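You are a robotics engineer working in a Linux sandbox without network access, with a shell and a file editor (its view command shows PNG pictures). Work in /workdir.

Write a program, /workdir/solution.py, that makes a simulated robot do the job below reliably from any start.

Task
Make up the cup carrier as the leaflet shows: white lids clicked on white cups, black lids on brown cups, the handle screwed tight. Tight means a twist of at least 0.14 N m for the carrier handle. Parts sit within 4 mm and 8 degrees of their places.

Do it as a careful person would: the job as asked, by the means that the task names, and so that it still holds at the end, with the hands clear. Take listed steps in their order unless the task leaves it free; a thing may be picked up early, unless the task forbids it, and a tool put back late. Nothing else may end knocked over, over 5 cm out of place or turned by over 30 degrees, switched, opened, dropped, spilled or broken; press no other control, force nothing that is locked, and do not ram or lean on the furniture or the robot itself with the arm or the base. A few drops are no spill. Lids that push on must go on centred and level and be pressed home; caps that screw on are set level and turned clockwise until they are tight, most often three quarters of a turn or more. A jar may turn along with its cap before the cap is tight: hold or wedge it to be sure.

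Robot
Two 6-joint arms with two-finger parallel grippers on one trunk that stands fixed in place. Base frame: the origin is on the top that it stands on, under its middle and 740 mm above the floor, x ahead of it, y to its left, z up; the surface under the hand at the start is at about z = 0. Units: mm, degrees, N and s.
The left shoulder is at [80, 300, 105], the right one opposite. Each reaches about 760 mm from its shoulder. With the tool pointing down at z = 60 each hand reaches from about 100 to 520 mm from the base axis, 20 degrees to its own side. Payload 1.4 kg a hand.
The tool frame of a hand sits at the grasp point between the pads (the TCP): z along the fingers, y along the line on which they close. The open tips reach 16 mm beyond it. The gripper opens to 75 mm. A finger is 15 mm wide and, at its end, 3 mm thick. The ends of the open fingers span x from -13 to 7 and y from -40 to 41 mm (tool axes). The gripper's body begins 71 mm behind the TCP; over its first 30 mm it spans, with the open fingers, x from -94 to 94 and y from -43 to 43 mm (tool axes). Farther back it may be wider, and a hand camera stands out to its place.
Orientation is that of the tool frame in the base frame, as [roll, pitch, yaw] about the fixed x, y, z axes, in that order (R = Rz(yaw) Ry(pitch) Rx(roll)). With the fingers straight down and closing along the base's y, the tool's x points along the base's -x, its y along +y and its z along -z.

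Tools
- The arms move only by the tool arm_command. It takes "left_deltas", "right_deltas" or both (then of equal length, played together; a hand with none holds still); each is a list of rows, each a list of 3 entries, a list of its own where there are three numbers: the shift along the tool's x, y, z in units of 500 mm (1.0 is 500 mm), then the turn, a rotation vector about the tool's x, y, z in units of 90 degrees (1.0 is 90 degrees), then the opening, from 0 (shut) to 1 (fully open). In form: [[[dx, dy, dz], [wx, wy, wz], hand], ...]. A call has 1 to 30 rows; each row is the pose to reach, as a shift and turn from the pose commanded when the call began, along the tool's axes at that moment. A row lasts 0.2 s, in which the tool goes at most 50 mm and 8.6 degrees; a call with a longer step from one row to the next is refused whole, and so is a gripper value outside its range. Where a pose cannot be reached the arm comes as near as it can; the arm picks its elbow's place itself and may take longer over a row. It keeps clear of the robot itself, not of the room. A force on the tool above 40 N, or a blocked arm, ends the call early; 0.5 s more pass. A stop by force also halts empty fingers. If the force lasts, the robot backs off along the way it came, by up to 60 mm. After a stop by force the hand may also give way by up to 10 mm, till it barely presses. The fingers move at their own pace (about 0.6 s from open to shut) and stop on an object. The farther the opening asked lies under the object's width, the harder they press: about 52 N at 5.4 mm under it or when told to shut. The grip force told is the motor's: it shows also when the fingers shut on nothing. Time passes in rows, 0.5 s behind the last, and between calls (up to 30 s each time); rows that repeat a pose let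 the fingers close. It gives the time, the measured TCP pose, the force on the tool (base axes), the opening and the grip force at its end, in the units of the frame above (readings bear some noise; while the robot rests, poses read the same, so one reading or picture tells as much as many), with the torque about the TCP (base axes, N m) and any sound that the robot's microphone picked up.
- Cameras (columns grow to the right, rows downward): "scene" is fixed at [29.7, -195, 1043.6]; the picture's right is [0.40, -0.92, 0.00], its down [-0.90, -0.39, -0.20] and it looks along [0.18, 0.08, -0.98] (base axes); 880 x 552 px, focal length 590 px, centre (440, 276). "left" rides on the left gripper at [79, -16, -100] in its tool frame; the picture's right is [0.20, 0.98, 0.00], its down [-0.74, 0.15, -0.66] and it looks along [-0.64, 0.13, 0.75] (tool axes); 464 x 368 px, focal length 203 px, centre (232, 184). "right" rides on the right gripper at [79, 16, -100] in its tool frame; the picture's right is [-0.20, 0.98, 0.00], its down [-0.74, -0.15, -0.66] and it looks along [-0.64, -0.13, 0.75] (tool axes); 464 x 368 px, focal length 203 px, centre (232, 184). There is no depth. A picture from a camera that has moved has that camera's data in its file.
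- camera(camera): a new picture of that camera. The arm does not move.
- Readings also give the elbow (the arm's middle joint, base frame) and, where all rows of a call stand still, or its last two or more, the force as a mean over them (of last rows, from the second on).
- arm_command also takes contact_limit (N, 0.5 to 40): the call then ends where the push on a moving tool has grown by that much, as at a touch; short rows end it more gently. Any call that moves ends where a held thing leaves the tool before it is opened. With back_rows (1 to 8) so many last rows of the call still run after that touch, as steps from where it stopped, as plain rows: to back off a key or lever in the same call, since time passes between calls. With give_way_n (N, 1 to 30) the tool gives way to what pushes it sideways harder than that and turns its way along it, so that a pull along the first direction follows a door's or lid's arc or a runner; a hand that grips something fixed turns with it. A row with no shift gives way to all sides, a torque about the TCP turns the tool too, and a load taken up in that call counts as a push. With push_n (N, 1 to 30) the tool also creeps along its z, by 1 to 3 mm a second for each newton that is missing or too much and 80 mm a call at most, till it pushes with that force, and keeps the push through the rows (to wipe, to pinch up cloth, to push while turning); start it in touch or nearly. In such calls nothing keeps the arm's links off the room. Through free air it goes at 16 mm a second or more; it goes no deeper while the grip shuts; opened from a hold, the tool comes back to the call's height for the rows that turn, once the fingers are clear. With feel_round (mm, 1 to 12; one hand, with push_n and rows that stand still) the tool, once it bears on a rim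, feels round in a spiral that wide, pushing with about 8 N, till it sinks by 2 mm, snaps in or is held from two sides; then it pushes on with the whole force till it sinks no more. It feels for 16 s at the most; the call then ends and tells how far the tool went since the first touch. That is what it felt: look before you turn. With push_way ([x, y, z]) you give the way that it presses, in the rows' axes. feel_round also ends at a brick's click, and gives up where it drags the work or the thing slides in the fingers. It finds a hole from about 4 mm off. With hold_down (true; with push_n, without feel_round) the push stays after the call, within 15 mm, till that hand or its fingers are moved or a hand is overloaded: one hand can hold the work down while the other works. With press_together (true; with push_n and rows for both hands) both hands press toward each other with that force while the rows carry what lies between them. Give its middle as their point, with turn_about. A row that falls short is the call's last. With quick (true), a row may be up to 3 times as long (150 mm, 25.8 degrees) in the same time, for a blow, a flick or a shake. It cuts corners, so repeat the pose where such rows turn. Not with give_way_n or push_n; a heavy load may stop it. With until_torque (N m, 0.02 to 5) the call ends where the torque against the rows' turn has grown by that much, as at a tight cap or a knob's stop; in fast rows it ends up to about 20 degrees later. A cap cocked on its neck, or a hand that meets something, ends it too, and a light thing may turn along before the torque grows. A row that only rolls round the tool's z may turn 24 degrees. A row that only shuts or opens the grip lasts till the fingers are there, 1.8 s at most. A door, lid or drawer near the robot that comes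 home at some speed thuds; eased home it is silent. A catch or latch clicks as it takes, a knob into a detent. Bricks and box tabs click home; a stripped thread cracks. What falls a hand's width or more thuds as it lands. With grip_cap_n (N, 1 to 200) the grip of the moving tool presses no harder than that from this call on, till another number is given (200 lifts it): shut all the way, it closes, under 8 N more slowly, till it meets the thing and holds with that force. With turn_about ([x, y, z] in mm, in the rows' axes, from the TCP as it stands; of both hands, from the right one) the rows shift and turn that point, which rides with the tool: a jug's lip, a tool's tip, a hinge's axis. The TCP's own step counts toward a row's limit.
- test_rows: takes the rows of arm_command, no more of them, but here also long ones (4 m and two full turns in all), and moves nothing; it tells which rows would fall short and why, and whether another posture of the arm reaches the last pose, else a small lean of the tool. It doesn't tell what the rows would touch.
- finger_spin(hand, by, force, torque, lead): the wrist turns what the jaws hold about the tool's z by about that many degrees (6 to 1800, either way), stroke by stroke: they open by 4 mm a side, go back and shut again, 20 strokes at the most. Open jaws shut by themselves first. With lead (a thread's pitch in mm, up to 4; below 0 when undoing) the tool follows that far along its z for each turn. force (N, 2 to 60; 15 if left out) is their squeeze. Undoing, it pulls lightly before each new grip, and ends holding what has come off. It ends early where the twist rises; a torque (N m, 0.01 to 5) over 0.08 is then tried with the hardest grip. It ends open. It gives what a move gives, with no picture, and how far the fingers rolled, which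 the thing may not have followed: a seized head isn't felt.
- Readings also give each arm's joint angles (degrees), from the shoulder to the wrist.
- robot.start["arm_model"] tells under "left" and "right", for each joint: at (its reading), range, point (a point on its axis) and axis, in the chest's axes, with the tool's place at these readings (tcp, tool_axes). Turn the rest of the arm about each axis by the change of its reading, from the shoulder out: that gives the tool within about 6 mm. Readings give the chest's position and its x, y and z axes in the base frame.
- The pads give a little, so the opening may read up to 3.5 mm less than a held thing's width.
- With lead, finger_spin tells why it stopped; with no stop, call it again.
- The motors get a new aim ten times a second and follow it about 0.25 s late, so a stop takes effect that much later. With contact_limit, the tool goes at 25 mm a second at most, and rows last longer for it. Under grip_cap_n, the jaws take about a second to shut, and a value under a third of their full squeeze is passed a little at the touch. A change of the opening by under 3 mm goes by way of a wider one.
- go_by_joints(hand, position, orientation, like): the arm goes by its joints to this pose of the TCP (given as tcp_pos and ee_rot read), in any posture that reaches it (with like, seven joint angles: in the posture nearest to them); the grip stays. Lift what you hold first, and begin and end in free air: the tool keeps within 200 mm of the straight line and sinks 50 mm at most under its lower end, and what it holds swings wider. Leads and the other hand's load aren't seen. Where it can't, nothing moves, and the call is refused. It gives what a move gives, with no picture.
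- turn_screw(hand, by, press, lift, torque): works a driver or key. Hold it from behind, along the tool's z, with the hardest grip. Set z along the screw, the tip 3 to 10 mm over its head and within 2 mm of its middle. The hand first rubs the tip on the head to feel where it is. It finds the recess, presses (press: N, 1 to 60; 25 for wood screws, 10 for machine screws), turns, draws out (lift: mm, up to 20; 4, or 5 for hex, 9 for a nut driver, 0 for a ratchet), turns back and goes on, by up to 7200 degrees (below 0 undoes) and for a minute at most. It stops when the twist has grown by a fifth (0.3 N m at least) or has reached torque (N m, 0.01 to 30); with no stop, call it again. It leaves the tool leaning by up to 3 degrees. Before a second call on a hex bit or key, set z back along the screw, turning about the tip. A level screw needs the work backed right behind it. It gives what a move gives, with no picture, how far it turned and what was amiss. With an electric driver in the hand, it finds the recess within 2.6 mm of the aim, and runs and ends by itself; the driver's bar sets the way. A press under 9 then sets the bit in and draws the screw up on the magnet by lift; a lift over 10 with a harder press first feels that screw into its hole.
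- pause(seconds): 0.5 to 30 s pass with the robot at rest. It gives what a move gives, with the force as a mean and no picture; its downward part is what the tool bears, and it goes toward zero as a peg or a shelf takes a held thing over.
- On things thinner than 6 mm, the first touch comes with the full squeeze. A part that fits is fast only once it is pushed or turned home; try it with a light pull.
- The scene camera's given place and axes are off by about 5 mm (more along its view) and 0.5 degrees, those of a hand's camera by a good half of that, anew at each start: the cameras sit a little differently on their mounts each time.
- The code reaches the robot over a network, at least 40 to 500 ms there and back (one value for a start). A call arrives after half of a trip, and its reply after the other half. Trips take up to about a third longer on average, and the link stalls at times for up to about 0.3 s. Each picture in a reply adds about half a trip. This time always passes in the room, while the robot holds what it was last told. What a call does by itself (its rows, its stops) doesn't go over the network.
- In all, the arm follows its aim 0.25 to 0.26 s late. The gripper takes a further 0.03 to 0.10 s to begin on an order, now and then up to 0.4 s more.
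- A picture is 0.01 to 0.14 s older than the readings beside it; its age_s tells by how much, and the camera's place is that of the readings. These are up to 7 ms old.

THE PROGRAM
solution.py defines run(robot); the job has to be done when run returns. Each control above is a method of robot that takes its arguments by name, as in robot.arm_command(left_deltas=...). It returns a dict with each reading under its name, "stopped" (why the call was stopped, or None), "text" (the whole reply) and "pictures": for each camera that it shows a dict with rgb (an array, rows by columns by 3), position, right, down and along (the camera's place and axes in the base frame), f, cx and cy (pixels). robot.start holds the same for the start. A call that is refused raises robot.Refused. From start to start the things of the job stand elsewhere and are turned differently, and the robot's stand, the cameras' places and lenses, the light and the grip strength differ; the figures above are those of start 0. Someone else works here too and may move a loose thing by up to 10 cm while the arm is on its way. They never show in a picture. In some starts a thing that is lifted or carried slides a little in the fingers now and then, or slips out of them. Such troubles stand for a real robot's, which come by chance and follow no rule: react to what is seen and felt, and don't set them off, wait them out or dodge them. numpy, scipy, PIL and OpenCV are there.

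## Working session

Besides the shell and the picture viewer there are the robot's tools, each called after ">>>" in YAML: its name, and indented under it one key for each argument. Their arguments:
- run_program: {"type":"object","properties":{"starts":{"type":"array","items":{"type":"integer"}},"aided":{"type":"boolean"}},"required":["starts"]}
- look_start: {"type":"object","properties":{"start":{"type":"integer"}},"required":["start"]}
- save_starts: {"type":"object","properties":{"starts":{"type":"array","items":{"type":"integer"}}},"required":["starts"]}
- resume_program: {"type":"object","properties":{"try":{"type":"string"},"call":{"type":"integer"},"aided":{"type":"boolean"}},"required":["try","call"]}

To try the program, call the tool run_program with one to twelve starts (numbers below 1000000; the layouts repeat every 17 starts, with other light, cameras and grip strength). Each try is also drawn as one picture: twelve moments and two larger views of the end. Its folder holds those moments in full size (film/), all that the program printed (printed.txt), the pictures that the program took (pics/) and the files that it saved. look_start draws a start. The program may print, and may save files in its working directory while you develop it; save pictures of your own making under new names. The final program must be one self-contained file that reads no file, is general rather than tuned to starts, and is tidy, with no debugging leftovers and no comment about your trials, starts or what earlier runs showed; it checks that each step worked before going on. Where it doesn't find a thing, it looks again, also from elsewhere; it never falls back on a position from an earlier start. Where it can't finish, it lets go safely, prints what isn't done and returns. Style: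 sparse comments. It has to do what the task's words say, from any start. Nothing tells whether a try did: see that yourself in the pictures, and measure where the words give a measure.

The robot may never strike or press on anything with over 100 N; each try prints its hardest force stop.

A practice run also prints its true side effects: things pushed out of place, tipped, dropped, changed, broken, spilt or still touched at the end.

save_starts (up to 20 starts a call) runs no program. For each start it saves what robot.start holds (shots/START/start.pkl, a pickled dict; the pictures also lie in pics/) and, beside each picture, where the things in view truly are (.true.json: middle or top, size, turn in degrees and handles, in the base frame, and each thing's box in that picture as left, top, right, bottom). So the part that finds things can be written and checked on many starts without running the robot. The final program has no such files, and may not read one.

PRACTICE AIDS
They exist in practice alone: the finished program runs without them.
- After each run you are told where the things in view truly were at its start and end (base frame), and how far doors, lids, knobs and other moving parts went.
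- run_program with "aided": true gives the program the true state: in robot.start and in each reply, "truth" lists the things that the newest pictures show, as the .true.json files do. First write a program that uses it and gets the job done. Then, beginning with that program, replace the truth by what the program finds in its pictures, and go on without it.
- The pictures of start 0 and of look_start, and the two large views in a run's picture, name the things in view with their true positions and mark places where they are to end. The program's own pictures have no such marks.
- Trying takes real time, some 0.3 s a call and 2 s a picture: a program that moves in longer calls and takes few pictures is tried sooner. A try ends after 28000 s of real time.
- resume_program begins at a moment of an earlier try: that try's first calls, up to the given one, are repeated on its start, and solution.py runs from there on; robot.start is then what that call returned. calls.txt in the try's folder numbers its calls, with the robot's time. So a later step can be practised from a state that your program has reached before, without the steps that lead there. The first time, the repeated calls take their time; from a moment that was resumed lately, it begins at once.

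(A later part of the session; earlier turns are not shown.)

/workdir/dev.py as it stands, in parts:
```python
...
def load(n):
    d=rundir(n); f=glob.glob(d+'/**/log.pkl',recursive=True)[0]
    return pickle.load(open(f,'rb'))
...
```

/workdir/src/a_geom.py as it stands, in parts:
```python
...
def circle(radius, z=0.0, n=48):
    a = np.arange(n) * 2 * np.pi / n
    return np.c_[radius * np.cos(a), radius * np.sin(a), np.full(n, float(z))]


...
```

View /workdir/tmp/a.png

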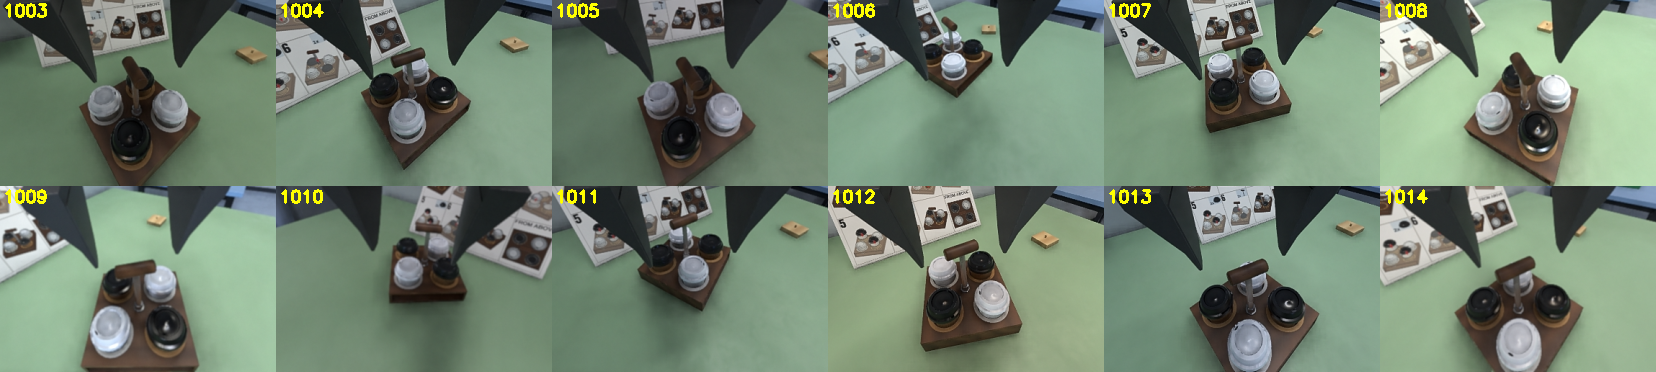

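View /workdir/runs/036_start1014/film.png

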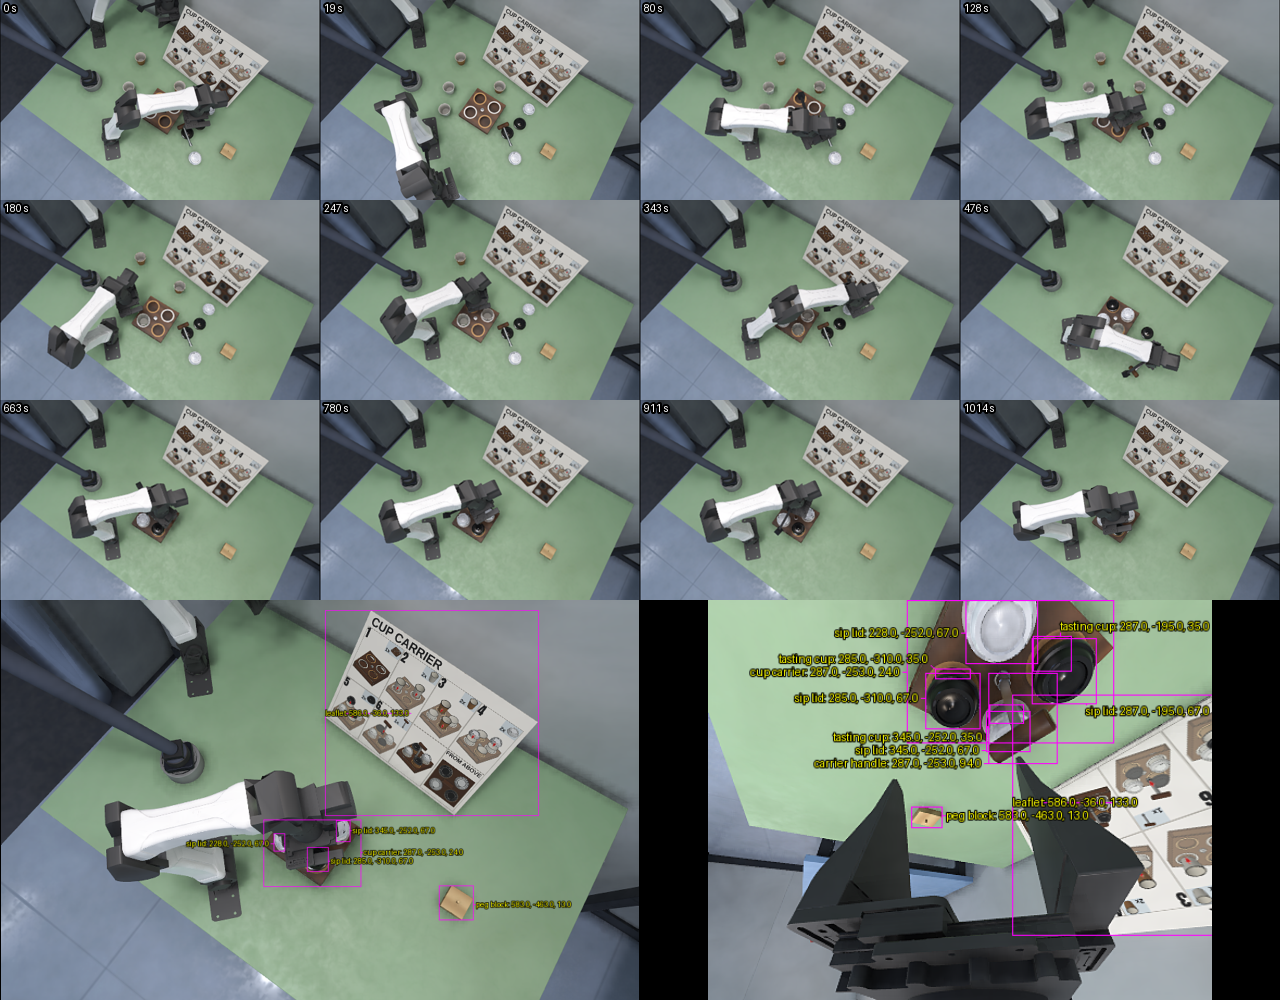

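```bash
cd /workdir && ls runs/036_start1014/pics | grep -v json | head -70 | tr '\n' ' '; sed -n 1,70p runs/036_start1014/calls.txt | tr '\n' ';'; ls runs/036_start1014/film
```

```text
000_left.png 000_right.png 000_scene.png 001_scene.png 009_scene.png 012_scene.png 014_right.png 017_right.png 019_right.png 022_right.png 025_right.png 027_right.png 030_right.png 035_right.png 038_right.png 041_right.png 049_right.png 053_right.png 056_right.png 059_right.png 062_right.png 066_right.png 068_right.png 071_right.png 077_right.png 083_right.png 085_right.png 087_right.png 095_right.png 098_right.png 101_right.png 103_right.png 109_right.png 113_right.png 116_right.png 118_right.png 128_right.png 135_right.png 137_right.png 139_right.png 145_right.png 147_right.png 149_right.png 151_right.png 159_right.png 164_right.png 166_right.png 169_right.png 174_right.png 180_right.png 182_right.png 184_right.png 193_right.png 199_right.png 201_right.png 203_right.png 209_right.png 214_right.png 216_right.png 219_right.png 227_right.png 229_right.png 232_right.png 234_right.png 242_right.png 244_right.png 247_right.png 249_right.png 261_right.png 264_right.png 1 0.1 s camera;2 3.9 s arm_command;3 6.3 s arm_command;4 8.4 s arm_command;5 10.8 s arm_command;6 13.4 s arm_command;7 13.6 s camera;8 19.3 s arm_command;9 19.4 s camera;10 22.8 s arm_command;11 22.9 s camera;12 26.3 s arm_command;13 26.4 s camera;14 31.2 s arm_command;15 31.3 s camera;16 34.7 s arm_command;17 34.8 s camera;18 37.3 s arm_command;19 37.4 s camera;20 40.8 s arm_command;21 40.9 s camera;22 45.8 s arm_command;23 45.9 s camera;24 74.5 s arm_command;25 79.7 s arm_command;26 79.8 s camera;27 86.0 s arm_command;28 86.2 s camera;29 92.5 s arm_command;30 92.6 s camera;31 102.5 s test_rows;32 102.6 s test_rows;33 102.9 s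 test_rows;34 103.2 s test_rows;35 104.0 s test_rows;36 107.2 s arm_command;37 107.3 s camera;38 108.7 s test_rows;39 112.9 s arm_command;40 113.0 s camera;41 118.1 s arm_command;42 118.2 s camera;43 119.1 s test_rows;44 123.2 s arm_command;45 123.3 s camera;46 128.3 s arm_command;47 128.4 s camera;48 135.2 s arm_command;49 138.2 s arm_command;50 138.3 s camera;51 140.4 s arm_command;52 140.5 s camera;53 142.5 s arm_command;54 142.6 s camera;55 144.3 s arm_command;56 147.3 s arm_command;57 148.3 s arm_command;58 150.8 s arm_command;59 150.9 s camera;60 151.4 s test_rows;61 153.1 s arm_command;62 158.5 s arm_command;63 160.3 s arm_command;64 160.4 s camera;65 162.4 s arm_command;66 162.6 s camera;67 164.7 s arm_command;68 164.8 s camera;69 166.6 s arm_command;70 168.0 s arm_command;00_0s.png
01_19s.png
02_80s.png
03_128s.png
04_180s.png
05_247s.png
06_343s.png
07_476s.png
08_663s.png
09_780s.png
10_911s.png
11_1014s.png
```

```bash
cd /workdir && sed -n 560,1130p solution.py
```

```text
    def update(self, states, change, view):
        for node, state in states.items():
            if node.state is not state or change[node.span].any():
                node.set(state, change[node.span])
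        view.pose = view.eye.pose

    def fit(self, view, thing, visible, spreads, least=0.55, reach=40):
        """Takes in the best fit of a thing's outline to a picture; the more freedom it took, the better it must be."""
        before = kept = self.save()
        thing.quality = 0.0
        for rank, spread in enumerate(spreads):
            if any(spread):
                self.loosen(thing, spread)
            quality = self.pull(view, thing, visible, reach) - min(0.1 * rank, 0.25)
            thing.quality = max(thing.quality, quality)
            if quality > least:
                least, kept = quality, self.save()
            self.restore(before, view)
            if least > 0.78 - 0.1 * rank:
                break
        self.restore(kept, view)
        return kept is not before

    def pull(self, view, thing, visible, reach):
        """Draws a thing's outline onto the edges in a picture; returns how well they then agree."""
        states, change = self.save()[1], np.zeros(len(self.cov))
        for step, width in enumerate((np.clip(3.5 * self.doubt(view, thing), 1, reach), 6, 4, 3, 2, 2)):
            points, normals, colours = visible()
            if len(points) < 12:
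                return 0.0
            world = apply(thing.pose, points)
            uv = view.project(world)
            if step == 0:
                offsets, weights = normals @ view.match(uv, normals, colours, width)[0], np.full(len(uv), 0.1)
            else:
                offsets, strength = view.edges(uv, normals, colours, width)
                weights = ramp(strength, 0.08, 0.35)
            rows = view.slopes(world, normals)
            relative = self.relative(view, thing)
            spread = self.cov @ relative.T
            prior = linalg.block_diag(relative @ spread, 0.25 ** 2)
            aim = offsets + rows @ relative @ change
            rows = np.c_[rows, np.ones(len(rows))]
            weights = weights / (thing.shape.noise ** 2 * max(1.0, len(uv) / 30))
            miss = offsets * (step > 0)
            for scale in (1.0, 0.5, 0.25):
                weighted = rows.T * weights / (1 + (miss / (scale * width)) ** 2) ** 2
                gain = np.linalg.solve(np.eye(7) + weighted @ rows @ prior, weighted)
                miss = aim - rows @ prior @ gain @ aim
            strain = (gain @ aim)[:6]
            change = spread @ strain
            self.update(states, change, view)
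        self.cov -= spread @ (gain @ rows)[:6, :6] @ spread.T
        self.cov = (self.cov + self.cov.T) / 2
        # Mirroring steel looks thinner than it is, and a stretch with no edge anywhere near says little.
        steel = colours == "steel"
        agreed = ramp(strength, 0.08, 0.25) * (np.where(steel, offsets, np.abs(offsets)) < 1.0)
        telling = np.maximum(ramp(view.edges(uv, normals, colours, 7)[1], 0.08, 0.25), np.where(steel, 0.2, 0.5))
        return agreed.sum() / telling.sum() * (strain @ prior[:6, :6] @ strain < 30)

    def relative(self, view, thing):
        out = np.zeros((6, len(self.cov)))
        for sign, parts in ((1, thing.sway()), (-1, view.eye.sway())):
            for span, block in parts:
                out[:, span] += sign * block
        return out

    def doubt(self, view, thing):
        """How far off, in pixels, the thing may be from where it is expected."""
        rows = view.slopes(np.array([thing.middle] * 2), np.eye(2)) @ self.relative(view, thing)
        return np.sqrt(max(np.linalg.eigvalsh(rows @ self.cov @ rows.T)[-1], 0))


class HandEye:
    """A hand's camera at one posture."""

    def __init__(self, chain, q):
        self.chain, self.q = chain, q

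    @property
    def pose(self):
        return self.chain.tool(self.q) @ self.chain.links[6]

    def sway(self):
        return [(self.chain.span, self.chain.sway(self.q, True))]


WANTED = {CARRIER: 1, CUP: 4, WHITE_LID: 2, BLACK_LID: 2, BLOCK: 1, HANDLE: 1}
# The leans and rolls at which each part can rest on the table.
RESTS = {CUP: [(0, 0), (180, 0), (82, 0)], WHITE_LID: [(0, 0), (180, 0)], BLACK_LID: [(0, 0), (180, 0)],
         HANDLE: [(0, 0), (88, 0), (77, 90)], BLOCK: [(0, 0)]}


def resting(shape, lean, yaw, roll=0):
    R = rot("z", yaw) @ rot("x", lean) @ rot("z", roll)
    return pose(R, -(shape.points @ R[2]).min() * UP)


def settled(thing):
    """The pose that a thing takes when it is let go on the table."""
    lean = min((lean for lean, roll in RESTS[thing.shape] if not roll), key=lambda lean: abs(lean - thing.lean))
    T = resting(thing.shape, lean, heading(thing.pose[:, 2]) + 90 if lean % 180 else heading(thing.pose[:, 0]))
    return shifted(T, (thing.middle - apply(T, thing.shape.middle)) * [1, 1, 0])


def search(view, probes, spots, yaws):
    """The level pose at which probes (points, colour) best meet their colours, and how well."""
    def scores(xy, yaw):
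        total = 1.0
        for points, colour in probes:
            uv = view.project(points @ rot("z", yaw).T + np.c_[xy, 0 * xy[:, 0]][:, None])
            shown = view.shows(uv)
            total = total * (sample(view.maps[colour], uv) * shown).sum(1) / (shown.sum(1) * 0.8 + len(points) * 0.2)
        return total ** (1 / len(probes))

    for step in (4.0, 1.5, 0.0):
        table = np.array([scores(spots, yaw) for yaw in yaws])
        i, j = np.unravel_index(table.argmax(), table.shape)
        best = pose(rot("z", yaws[i]), [*spots[j], 0])
        spots = spots[j] + step * np.mgrid[-4:5, -4:5].reshape(2, -1).T
        yaws = yaws[i] + step / 2 * np.arange(-3, 4)
    return best, table.max()


def grid(step):
    return np.mgrid[-100:900:step, -800:800:step].reshape(2, -1).T.astype(float)


class World:
    def __init__(self, robot):
        self.robot = robot
        self.belief = Belief()
        self.arms = {side: Arm(self, side) for side in ("left", "right")}
        self.fixed = [Thing(MAST, pose())] + [Thing(ARM_FOOT, pose(p=a.chain.foot)) for a in self.arms.values()]
        self.things = []
        self.last_seen = {}
        self.table = None
        self.searching = True
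        self.greens = dict.fromkeys(("scene", "left", "right"), np.array([115, 140, 115], np.float32))
        given = View(robot.start["pictures"].get("scene") or robot.camera(camera="scene")["pictures"]["scene"],
                     self.greens["scene"]).given
        self.scene_eye = self.belief.add(Thing(EYE, given), (5, 5, 8, 0.5, 0.5, 0.5))

    def all(self, shape):
        return [t for t in self.things if t.shape is shape]

    def add(self, shape, T, spread=FAR_OFF):
        self.things.append(self.belief.add(Thing(shape, T), spread))
        return self.things[-1]

    def put(self, thing, T, parent, spread):
        thing.state, thing.parent = (T if parent is None else inv(parent.pose) @ T), parent
        self.belief.loosen(thing, spread, keep=0.0)

    def lose(self, thing):
        self.last_seen[thing.shape] = thing.middle
        self.forget(thing)

    def forget(self, thing):
        for t in [t for t in self.things if thing in (t, t.parent)]:
            self.things.remove(t)
            self.belief.drop(t)

    @contextmanager
    def without(self, thing):
        things, self.things = self.things, [t for t in self.things if t is not thing]
        yield
        self.things = things

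    def room(self, points):
        return np.min([t.distance(points) for t in self.things + self.fixed], axis=0)

    def unknown_height(self):
        """How high something may stand that has not been found yet."""
        return 115 if self.searching and not self.complete() else 0

    def inside_table(self, xy):
        """Distance from the table's edge, positive on it."""
        return -(xy @ self.table.equations[:, :2].T + self.table.equations[:, 2]).max(-1)

    def picture(self, camera):
        view = View(self.robot.camera(camera=camera)["pictures"][camera], self.greens[camera])
        self.greens[camera] = view.table
        own = self.arms.get(camera)
        view.eye = HandEye(own.chain, own.q + own.play) if own else self.scene_eye
        view.pose = view.eye.pose
        for arm in self.arms.values():
            if arm is own:
                for part in both_fingers(FINGER_TIP, arm.gap) + both_fingers(FINGER_ROOT, arm.gap) + [PALM]:
                    view.paint(view.clear, apply(arm.pose, part), 0)
            else:
                for ball in np.vstack(arm.balls(arm.q, arm.gap)[:3]):
                    view.paint(view.clear, ball[:3] + (ball[3] + 12) * COMPASS, 0)
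        view.clear = cv2.erode(view.clear, np.ones((7, 7), np.uint8))
        view.free = view.clear.copy()
        for held in filter(None, (arm.held for arm in self.arms.values())):
            view.paint(view.free, apply(held.pose, held.shape.points), 0)
        return view

    def unhidden(self, view, thing, points):
        world, eye = apply(thing.pose, points), view.pose[:3, 3]
        shown = view.shows(view.project(world))
        rays = unit(world - eye)
        for other in self.things + self.fixed:
            if other is thing or not shown.any():
                continue
            back = inv(other.pose)
            touching = other is thing.parent or other.parent is thing
            for solid in other.shape.solids:
                to_middle = apply(other.pose, solid.middle) - eye
                near = shown & (norm(np.cross(rays, to_middle)) < solid.radius + 3)
                if near.any():
                    ends = apply(back, world[near] - 2 * rays[near])
                    shown[near] = solid.entry(apply(back, eye), ends, 0.8 if touching else 2.0) > 1
        return shown

    def visible(self, view, thing):
        """The part of a thing's outline that nothing hides, and its share of the whole."""
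        points, normals, colours = view.outline(thing.shape, thing.pose @ thing.dent)
        points = apply(thing.dent, points)
        shown = self.unhidden(view, thing, points)
        return points[shown], normals[shown], colours[shown], shown.sum() / max(len(shown), 1)

    def look(self, camera, first=(), only=False):
        view = self.picture(camera)
        arm = self.arms.get(camera)
        if arm and not arm.calibrated and arm.gap > OPEN - 2:
            self.see_fingers(view, arm)
        self.take_in(view, first, only)
        return view

    def take_in(self, view, first=(), only=False):
        """Fits the known things to a picture; each gets a verdict: seen, hidden, missed or gone."""
        rest = sorted(self.things, key=lambda t: (t.shape is not CARRIER, norm(t.middle - view.pose[:3, 3])))
        things = dict.fromkeys(list(first) + ([] if only else rest))
        for thing in things:
            thing.verdict = self.refit(view, thing, thing.freedom)
        steady = any(t.verdict == "seen" and (t.fitted or t.shape is CARRIER) for t in things)
        for thing in things:
            if thing.fitted and steady and thing.verdict == "missed":
                thing.verdict = "hidden"
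            thing.credit = min(2, thing.credit + {"seen": 2, "hidden": 0, "missed": -1, "gone": -3}[thing.verdict])

    def refit(self, view, thing, spreads):
        points, _, _, share = self.visible(view, thing)
        if share < (0.15 if thing.shape is CARRIER else 0.3) or len(points) < 20:
            return "hidden"
        spreads = spreads if share > 0.4 or len(points) > 100 else spreads[:1]
        if self.belief.fit(view, thing, lambda: self.visible(view, thing)[:3], spreads):
            if thing.shape is CUP:
                self.read_colour(view, thing)
            return "seen"
        inner = view.project(apply(thing.pose, 0.7 * thing.shape.middle + 0.3 * points))
        bare = sample(view.maps["table"], inner) * view.shows(inner)
        return "hidden" if share < 0.5 else "gone" if bare.mean() > 0.7 else "missed"

    def see_fingers(self, view, arm):
        """Finds from the open fingertips how the camera sits on the hand."""
        for points in both_fingers(FINGER_TIP, OPEN):
            finger = Thing(Shape("finger", [Solid(points, "black")], (0, 0, 0)), pose(), arm)

            def tip():
                parts = view.outline(finger.shape, finger.pose)
                return [part[parts[0][:, 2] > -12] for part in parts]

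            self.belief.fit(view, finger, tip, [RIGID], 0.72)

    def read_colour(self, view, cup):
        eye = apply(inv(cup.pose), view.pose[:3, 3])
        wall = apply(cup.dent, lathe((21.5, 22), (23, 35), (24, 44)))
        facing = (unit(unit(wall * [1, 1, 0]) - 0.15 * UP) * unit(eye - wall)).sum(1) > 0.2
        brown = sample(view.maps["brown"], view.project(apply(cup.pose, wall)))[facing & self.unhidden(view, cup, wall)]
        cup.brownness += (2 * brown - 1).sum() * view.f / norm(eye) / len(wall)

    def colour(self, thing):
        """A cup whose side has hardly been seen has the colour that the others leave over."""
        if thing.shape is not CUP:
            return thing.shape.solids[0].colour
        others = sum(np.tanh(5 * cup.brownness) for cup in self.all(CUP) if cup is not thing)
        return "tan" if thing.brownness > 0.05 * others else "white"

    def find_room(self, view):
        """Finds the table's outline, the leaflet and the wall behind it."""
        green = cv2.morphologyEx((view.maps["table"] > 0.7).astype(np.uint8), cv2.MORPH_OPEN, np.ones((9, 9), np.uint8))
        spots = view.on_plane(np.argwhere(green[::3, ::3])[:, ::-1] * 3.0, 0)[:, :2]
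        self.table = ConvexHull(spots[norm(spots) < 1300])
        sheet = np.array([[1, 0, 0], [0, 0.5, 0.866]])
        across = np.linspace(-200, 200, 17)
        probes = [
            (np.array([(x, s) for x in across for s in (7, 285)] + [(x, s) for x in (-203, 203) for s in (40, 80, 130)])
             @ sheet, "white"),
            (np.array([(x, -12, 0) for x in across] + [(x, y, 0) for x in (-225, 225) for y in (0, 8, 16)]), "table"),
            (np.array([(-155, 193), (-185, 178), (-135, 168), (-175, 212), (-120, 210), (50, 45), (20, 52), (80, 55),
                       (151, 65), (151, 100), (151, 30), (115, 65), (188, 65)]) @ sheet, "brown")]
        spots = grid(12)
        T, score = search(view, probes, spots[(self.inside_table(spots) > 60) & (np.abs(spots[:, 1]) < 400)
                                              & (spots[:, 0] > 200)], np.arange(-180.0, 1, 5))
        if score < 0.5:
            return False
        corners = np.c_[self.table.points, np.zeros(len(self.table.points))][self.table.vertices]
        sides = np.roll(corners, 1, 0) - corners
        R = rot("z", max(heading(T[:, 0]) + np.arange(-13, 14), key=lambda yaw: norm(sides) @ np.exp(
            -(wrap(heading(sides.T) - yaw, 90) / 3) ** 2)))
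        balls = np.vstack([np.vstack(arm.balls(arm.q, arm.gap)) for arm in self.arms.values()])
        free = np.r_[np.vstack([corners, apply(T, LEAFLET.points)]) @ R[:, 1], balls @ [*R[:, 1], 1]]
        self.fixed[3:] = [Thing(LEAFLET, T), Thing(WALL, pose(R, free.max() * R[:, 1]))]
        return True

    def find_carrier(self, view):
        rings = [np.vstack([circle(28.5, CARRIER_TOP, 12) + at for at, c in WELLS if c == colour])
                 for colour in ("white", "tan")]
        deck = np.array([(x, y, CARRIER_TOP) for x in (-76, -41, 0, 41, 76) for y in (-76, -41, 0, 41, 76)
                         if abs(x) != abs(y) or abs(x) == 76])
        old = self.all(CARRIER)
        loaded = any(t.parent in old for t in self.things)
        probes = [(deck, "brown"), (deck[np.abs(deck).max(1) == 76] * [1.2, 1.2, 1], "table"), (rings[0], "white")]
        spots = grid(7)
        uv = view.project(np.c_[spots, np.full(len(spots), CARRIER_TOP)])
        spots = spots[(sample(cv2.blur(view.maps["brown"], (41, 41)), uv) > 0.25) & (self.inside_table(spots) > 60)
                      & ((uv > 0) & (uv < view.size)).all(1)]
        if not len(spots):
            return False
        T, score = search(view, probes + [(rings[1], "tan")] * (not loaded), spots, np.arange(0.0, 180, 7.5))
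        if score < 0.5:
            return False
        carrier = old[0] if old else self.add(CARRIER, T)
        before = self.belief.save()
        self.put(carrier, T if T[:3, 0] @ carrier.pose[:3, 0] > 0 else T @ pose(rot("z", 180)), None, FAR_OFF)
        if self.belief.fit(view, carrier, lambda: self.visible(view, carrier)[:3], [RIGID], reach=6):
            carrier.credit = 2
            return True
        self.belief.restore(before, view)
        if not old:
            self.forget(carrier)
        return False

    def lacking(self):
        return [shape for shape, count in WANTED.items() if len(self.all(shape)) < count]

    def complete(self):
        return set(self.lacking()) <= {BLOCK}


# ---------------------------------------------------------------- finding loose parts

class Clues:
    """What a picture shows that the known things don't explain, as evidence for and against each material."""

    def __init__(self, world, view):
        self.view, view.pose = view, view.eye.pose
        self.depth = np.full(view.clear.shape, 3000, np.float32)
        self.explained = np.ones_like(view.clear)
        view.paint(self.explained, world.table.points[world.table.vertices] @ np.eye(2, 3), 0)
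        self.explained = np.maximum(self.explained, view.maps["table"])
        self.explain(*[t for t in world.things + world.fixed if t.shape is not WALL and t.freedom is not HELD])

    def explain(self, *things):
        view = self.view
        view.pose = view.eye.pose
        for thing in things:
            back = inv(thing.pose) @ view.pose
            for solid in thing.shape.solids:
                patch = np.zeros_like(view.clear)
                view.paint(patch, apply(thing.pose, solid.points), 1)
                depth = np.full_like(self.depth, np.inf)
                ends = apply(back, 3000 * view.rays(np.argwhere(patch)[:, ::-1]))
                depth[patch > 0] = 3000 * np.hstack([solid.entry(back[:3, 3], some, 1)
                                                     for some in np.array_split(ends, 1 + len(ends) // 4000)])
                if not thing.shape.skins:
                    depth = cv2.erode(depth, np.ones((13, 13), np.uint8))
                fits = view.maps.get(solid.colour, np.ones_like(patch))
                if thing.shape is CARRIER:
                    fits = view.maps["brown"] - 0.5 * view.maps["tan"]
                for middle, _, _, _ in thing.shape.rings[::2]:
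                    for arc in zip(*[np.roll(circle(r, n=12), k, 0) for r in (25, 33) for k in (0, 1)]):
                        view.paint(fits, apply(thing.pose, middle + arc), 1)
                self.explained = np.where(depth < self.depth, np.maximum(fits, view.maps["table"]), self.explained)
                self.depth = np.minimum(depth, self.depth)
        self.maps = {}

    def evidence(self, material):
        if material not in self.maps:
            like, known = self.view.maps["white" if material == "steel" else material], self.explained
            evidence = self.view.free * (like * (1.1 - known) - (1 - like) * (0.3 + 0.7 * known))
            self.maps[material] = np.maximum(evidence, -0.15 if material == "steel" else -1)
        return self.maps[material]

    def at(self, material, points):
        """The evidence at points in space, and how much it counts: nothing where they are hidden."""
        view = self.view
        p = (points - view.pose[:3, 3].astype(np.float32)) @ view.pose[:3, :3].astype(np.float32)
        uv = view.pixels(p)
        shown = view.shows(uv) & (p[..., 2] > 20) & (p[..., 2] < sample(self.depth, uv) + 4)
        return sample(self.evidence(material), uv), shown * view.f / np.maximum(p[..., 2], view.f)


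class Finder:
    """Finds parts as the poses at which their surfaces gather the most evidence from all pictures together."""

    def __init__(self, world, views, hints=()):
        self.world, self.views, self.hints = world, views, hints
        self.carrier = world.all(CARRIER)[0]
        self.clues, self.found = [], {}
        self.rng = np.random.default_rng(len(views))

    def peaks(self, shape):
        """Points near the table or the known things at which the pictures agree on a part's colour, best first."""
        spots = grid(9)[self.world.inside_table(grid(9)) > 5]
        levels = [np.c_[spots, np.full(len(spots), z)] for z in range(10, 150 if shape is HANDLE else 105, 10)]
        points, room = np.vstack(levels), np.hstack([self.world.room(level) for level in levels])
        points = points[(room > 0) & (np.minimum(room, points[:, 2]) < max(36, shape.middle[2] + 1))]
        total, count = np.zeros(len(points)), np.full(len(points), 0.5)
        for clue in self.clues:
            around = circle(5 if shape is HANDLE else 11, n=4) @ clue.view.pose[:3, :3].T
            values, weights = clue.at(shape.solids[0].colour, (points[:, None] + around).astype(np.float32))
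            total += (values * weights).mean(1)
            count += weights.mean(1)
        scores = total / count
        while scores.max() > 0.12:
            yield points[scores.argmax()]
            scores[norm(points - points[scores.argmax()]) < 40] = 0

    def weigh(self, shape, poses, clues):
        """For each pose, the evidence that a part gathers there and the most that it could."""
        total, most = np.zeros((2, len(poses)))
        R, at = np.swapaxes(poses[:, :3, :3], 1, 2), poses[:, None, :3, 3]
        for material, (points, normals) in shape.skins.items():
            points = (points @ R + at).astype(np.float32)
            # Upright steel mirrors the table and can't be told from it.
            telling = norm(R[:, 2:, :2]) if material == "steel" else 1
            for clue in clues:
                facing = unit(clue.view.pose[:3, 3] - points.mean(1, keepdims=True)) @ poses[:, :3, :3] @ normals.T
                values, weights = clue.at(material, points)
                weights = weights * telling * np.maximum(facing[:, 0], 0)
                total += (values * weights).sum(1)
                most += weights.sum(1)
        body = shape.body @ R + at
        heavy = body[:, norm(shape.body - shape.middle) < 52][:, ::-2]
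        near = [t for t in self.world.things + self.world.fixed if t.distance(heavy[0]).min() < 40]
        sunk = np.min([heavy[..., 2] - 10] + [t.distance(heavy - 10 * UP) for t in near], axis=(0, 2))
        afloat = ramp(sunk, -4, 14) * ((poses[:, 2, 2] < 0.98) | (shape is not HANDLE))
        return total - most * (0.5 * afloat + ramp(body[..., 2].min(1), -1, -40)), most

    def climb(self, shape, poses, spread, clues):
        for scale in (1, 1, 0.7, 0.5, 0.35, 0.25, 0.15, 0):
            totals = self.weigh(shape, poses, clues)[0]
            poses = np.tile(poses[np.argsort(-totals)[:10]], (12 if spread[2] else 5, 1, 1))
            steps = scale * self.rng.normal(size=(len(poses), 6)) * spread * (np.arange(len(poses)) >= 10)[:, None]
            R = Rotation.from_rotvec(steps[:, 3:], degrees=True).as_matrix() @ poses[:, :3, :3]
            poses = pose(R, poses[:, :3, 3] + steps[:, :3] + (poses[:, :3, :3] - R) @ shape.middle)
        return totals.max(), poses[0]

    def guesses(self, shape, point, tumbled):
        """The best poses of a part near a point: one for each way to rest on the table, and one at any angle."""
        clues = [c for c in self.clues if c.at(shape.solids[0].colour, point + 25 * COMPASS)[1].any()]
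        rests = []
        for lean, roll in RESTS[shape] if tumbled or shape.name == "lid" else [(0, 0)]:
            tries = pose(rot("z", np.arange(0, 360, 6))) @ resting(shape, lean, 0, roll)
            aside = point - tries[:, :3, :3] @ shape.middle + self.rng.normal(0, 5, (len(tries), 3))
            total, T = self.climb(shape, shifted(tries, aside * [1, 1, 0]), (7, 7, 0, 0, 0, 12), clues)
            rests.append(T)
            if self.carrier.distance(np.r_[apply(T, shape.middle)[:2], 10]) > 0:
                yield total * (0.94 if lean else 1), shape, T, True
        if tumbled and shape is not BLOCK:
            R = Rotation.random(1500 if shape is HANDLE else 300, random_state=1).as_matrix()
            tries = np.vstack([rests, pose(R, point - R @ shape.middle + self.rng.normal(0, 4, (len(R), 3)))])
            axes = tries[:, :3, 2]
            kinds = [(axes[:, 2] > 0.95, 2), (axes[:, 2] > 0, 12), (axes[:, 2] < 0.3, 12)]
            if shape is CUP and self.carrier.distance(point) < 50:
                # Against the carrier, colour says little about which way a brown cup lies.
                kinds += [(axes @ way > 0.85, 5) for way in circle(1, n=8)]
            for some, turn in kinds:
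                total, T = self.climb(shape, tries[some], (5, 5, 5, turn, turn, turn), clues)
                if abs(T[2, 2]) < 0.97 or apply(T, shape.points)[:, 2].min() > 5:
                    yield 0.85 * total, shape, T, False

    def seats(self, shape):
        """The poses in which a part would sit in a well or on a cup."""
        if shape is CUP:
            return [self.carrier.pose @ pose(p=at + CARRIER_FLOOR * UP) for at, _ in WELLS]
        return [cup.pose @ pose(p=(CUP_HEIGHT - 3) * UP) for cup in self.world.all(CUP)
                if shape.name == "lid" and all(t.parent is not cup for t in self.world.things)]

    def needed(self, shape, T):
        """The evidence that a guess needs: the nearer to where such a part went missing, the less."""
        if shape not in self.world.last_seen:
            return 0.2
        return np.interp(norm((apply(T, shape.middle) - self.world.last_seen[shape])[:2]),
                         (40, 120, 200, 500), (0.03, 0.2, 0.2, 0.4))

    def try_out(self, shapes, least, tumbled):
        """Takes the guesses at these parts that the colours and the edges in the pictures bear out best."""
        world = self.world
        self.clues = [Clues(world, view) for view in self.views]
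        queue = [(np.inf, t.shape, t.pose, t.plain, False) for t in self.hints if t.shape in shapes]
        queue += [(np.inf, shape, T, shape is CUP, False) for shape in shapes for T in self.seats(shape)]
        queue += [(*guess, False) for shape in shapes
                  for point in itertools.islice(self.peaks(shape), 2 + 2 * (WANTED[shape] - len(world.all(shape))))
                  for guess in self.guesses(shape, point, tumbled)]
        while queue:
            queue.sort(key=lambda guess: guess[0])
            shape, T, plain, rated = queue.pop()[1:]
            total, most = np.ravel(self.weigh(shape, T[None], self.clues))
            share, needed = (total - 200) / (most + 1), self.needed(shape, T)
            twin = any(t.shape.name == shape.name and norm(t.middle - apply(T, shape.middle)) < 9 for t in world.things)
            if shape not in world.lacking() or share < max(least, needed - 0.15) or twin:
                continue
            thing = world.add(shape, T, (4, 4, 0.15, 0.15, 0.15, 5) if plain else (3, 3, 3, 4, 4, 4))
            before, verdicts, qualities = world.belief.save(), [], [0.7]
            for clue in sorted(self.clues, key=lambda c: -self.weigh(shape, T[None], [c])[0][0]):
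                clue.view.pose = clue.view.eye.pose
                verdicts.append(world.refit(clue.view, thing, [RIGID]))
                qualities += [thing.quality] * (verdicts[-1] != "hidden")
            seen, missed = verdicts.count("seen"), verdicts.count("missed") + 3 * verdicts.count("gone")
            quality = np.mean(qualities)
            likely = seen + (shape is BLOCK) > missed * (1.1 - share / 2 if tumbled else 2.5) \
                and (share > 0.62 or share + 2 * (quality - 0.75) > needed)
            worth = total * (quality / 0.9) ** 2
            if likely and (rated or not queue or worth > queue[-1][0]):
                thing.credit, thing.plain = 2, plain
                self.found[thing] = plain and share > 0.5 and seen > max(3 * missed, 1) and quality > 0.73
                for clue in self.clues:
                    clue.explain(thing)
                continue
            if likely:
                queue.append((worth, shape, T, plain, True))
            world.belief.restore(before, self.views[0])
            world.forget(thing)
            for view in self.views:
                view.pose = view.eye.pose

    def discover(self):
        """Adds the parts that are lacking and to be seen; returns those of them that are in doubt."""
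        for shape in [] if self.hints else self.world.lacking():
            self.try_out([shape], 0.62, False)
        count = -1
        while self.world.lacking() and len(self.found) > count:
            count = len(self.found)
            self.try_out(self.world.lacking(), 0.04, True)
        return [thing for thing, sure in self.found.items() if not sure and thing.shape is not BLOCK]


# ---------------------------------------------------------------- moving

TABLE = "table"
OPEN = 75.0
BACKLASH = np.array([0.16, 0, 0, 0, 0.04, 0.04])
STIFFNESS = np.array([80.0, 80.0, 80.0, 10.0, 10.0, 10.0])


class Setback(Exception):
    """A step did not work out; the job takes stock and tries again."""


class Stuck(Setback):
    """There seems to be no way on."""


def line(a, b, step=2.5):
    return np.linspace(a, b, 2 + int(np.abs(b - a).max() / step))


def rows_reached(text, count):
    short = re.search(r"(?:fall short|out of reach)\D*row (\d+)", text)
    return int(short[1]) - 1 if short else count


class Arm:
    def __init__(self, world, side):
        self.world, self.side = world, side
        self.chain = Chain(side, world.robot.start["arm_model"][side])
```

```bash
cd /workdir && cat > tmp/m.py <<'E'
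import sys,glob,json,cv2,numpy as np
d='runs/036_start1014/pics/'
ims=[]
for n in ['030','035','038','041','049','053','056','059','062','066','068','071']:
    im=cv2.imread(d+n+'_right.png'); j=json.load(open(d+n+'_right.json'))
    if n=='030': print(j)
    c=j.get('camera',j)
    try:
        P=np.array(c['position']);R=np.array([c['right'],c['down'],c['along']])
        for p,col in (((323,-219,34),(0,0,255)),((287,-253,34),(255,255,0))):
            q=R@(np.array(p)-P); cv2.circle(im,(int(c['cx']+c['f']*q[0]/q[2]),int(c['cy']+c['f']*q[1]/q[2])),4,col,-1)
        print(n,P.round())
    except Exception as e: print(e)
    im=np.ascontiguousarray(im[::-1,::-1]); cv2.putText(im,n,(3,20),0,.7,(0,255,255),2); ims.append(cv2.resize(im,None,fx=.75,fy=.75))
cv2.imwrite('tmp/a.png',np.vstack([np.hstack(ims[i:i+4]) for i in range(0,12,4)]))
E
python3 tmp/m.py
```

```text
{'position': [96.5, -209.8, 292.5], 'right': [-0.9842, 0.0976, -0.1481], 'down': [-0.0572, 0.616, 0.7857], 'along': [0.1678, 0.7818, -0.6006], 'f': 202.9, 'cx': 232.0, 'cy': 184.0, 'age_s': 0.03}
030 [  96. -210.  292.]
035 [ 316. -236.  257.]
038 [ 257. -295.  236.]
041 [ 296. -373.  247.]
049 [ 268. -312.  233.]
053 [ 250. -341.  144.]
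056 [ 229. -239.  200.]
059 [ 175. -207.  198.]
062 [ 287. -159.  215.]
066 [ 131. -160.  195.]
068 [ 131. -162.  173.]
071 [ 131. -161.  150.]
```

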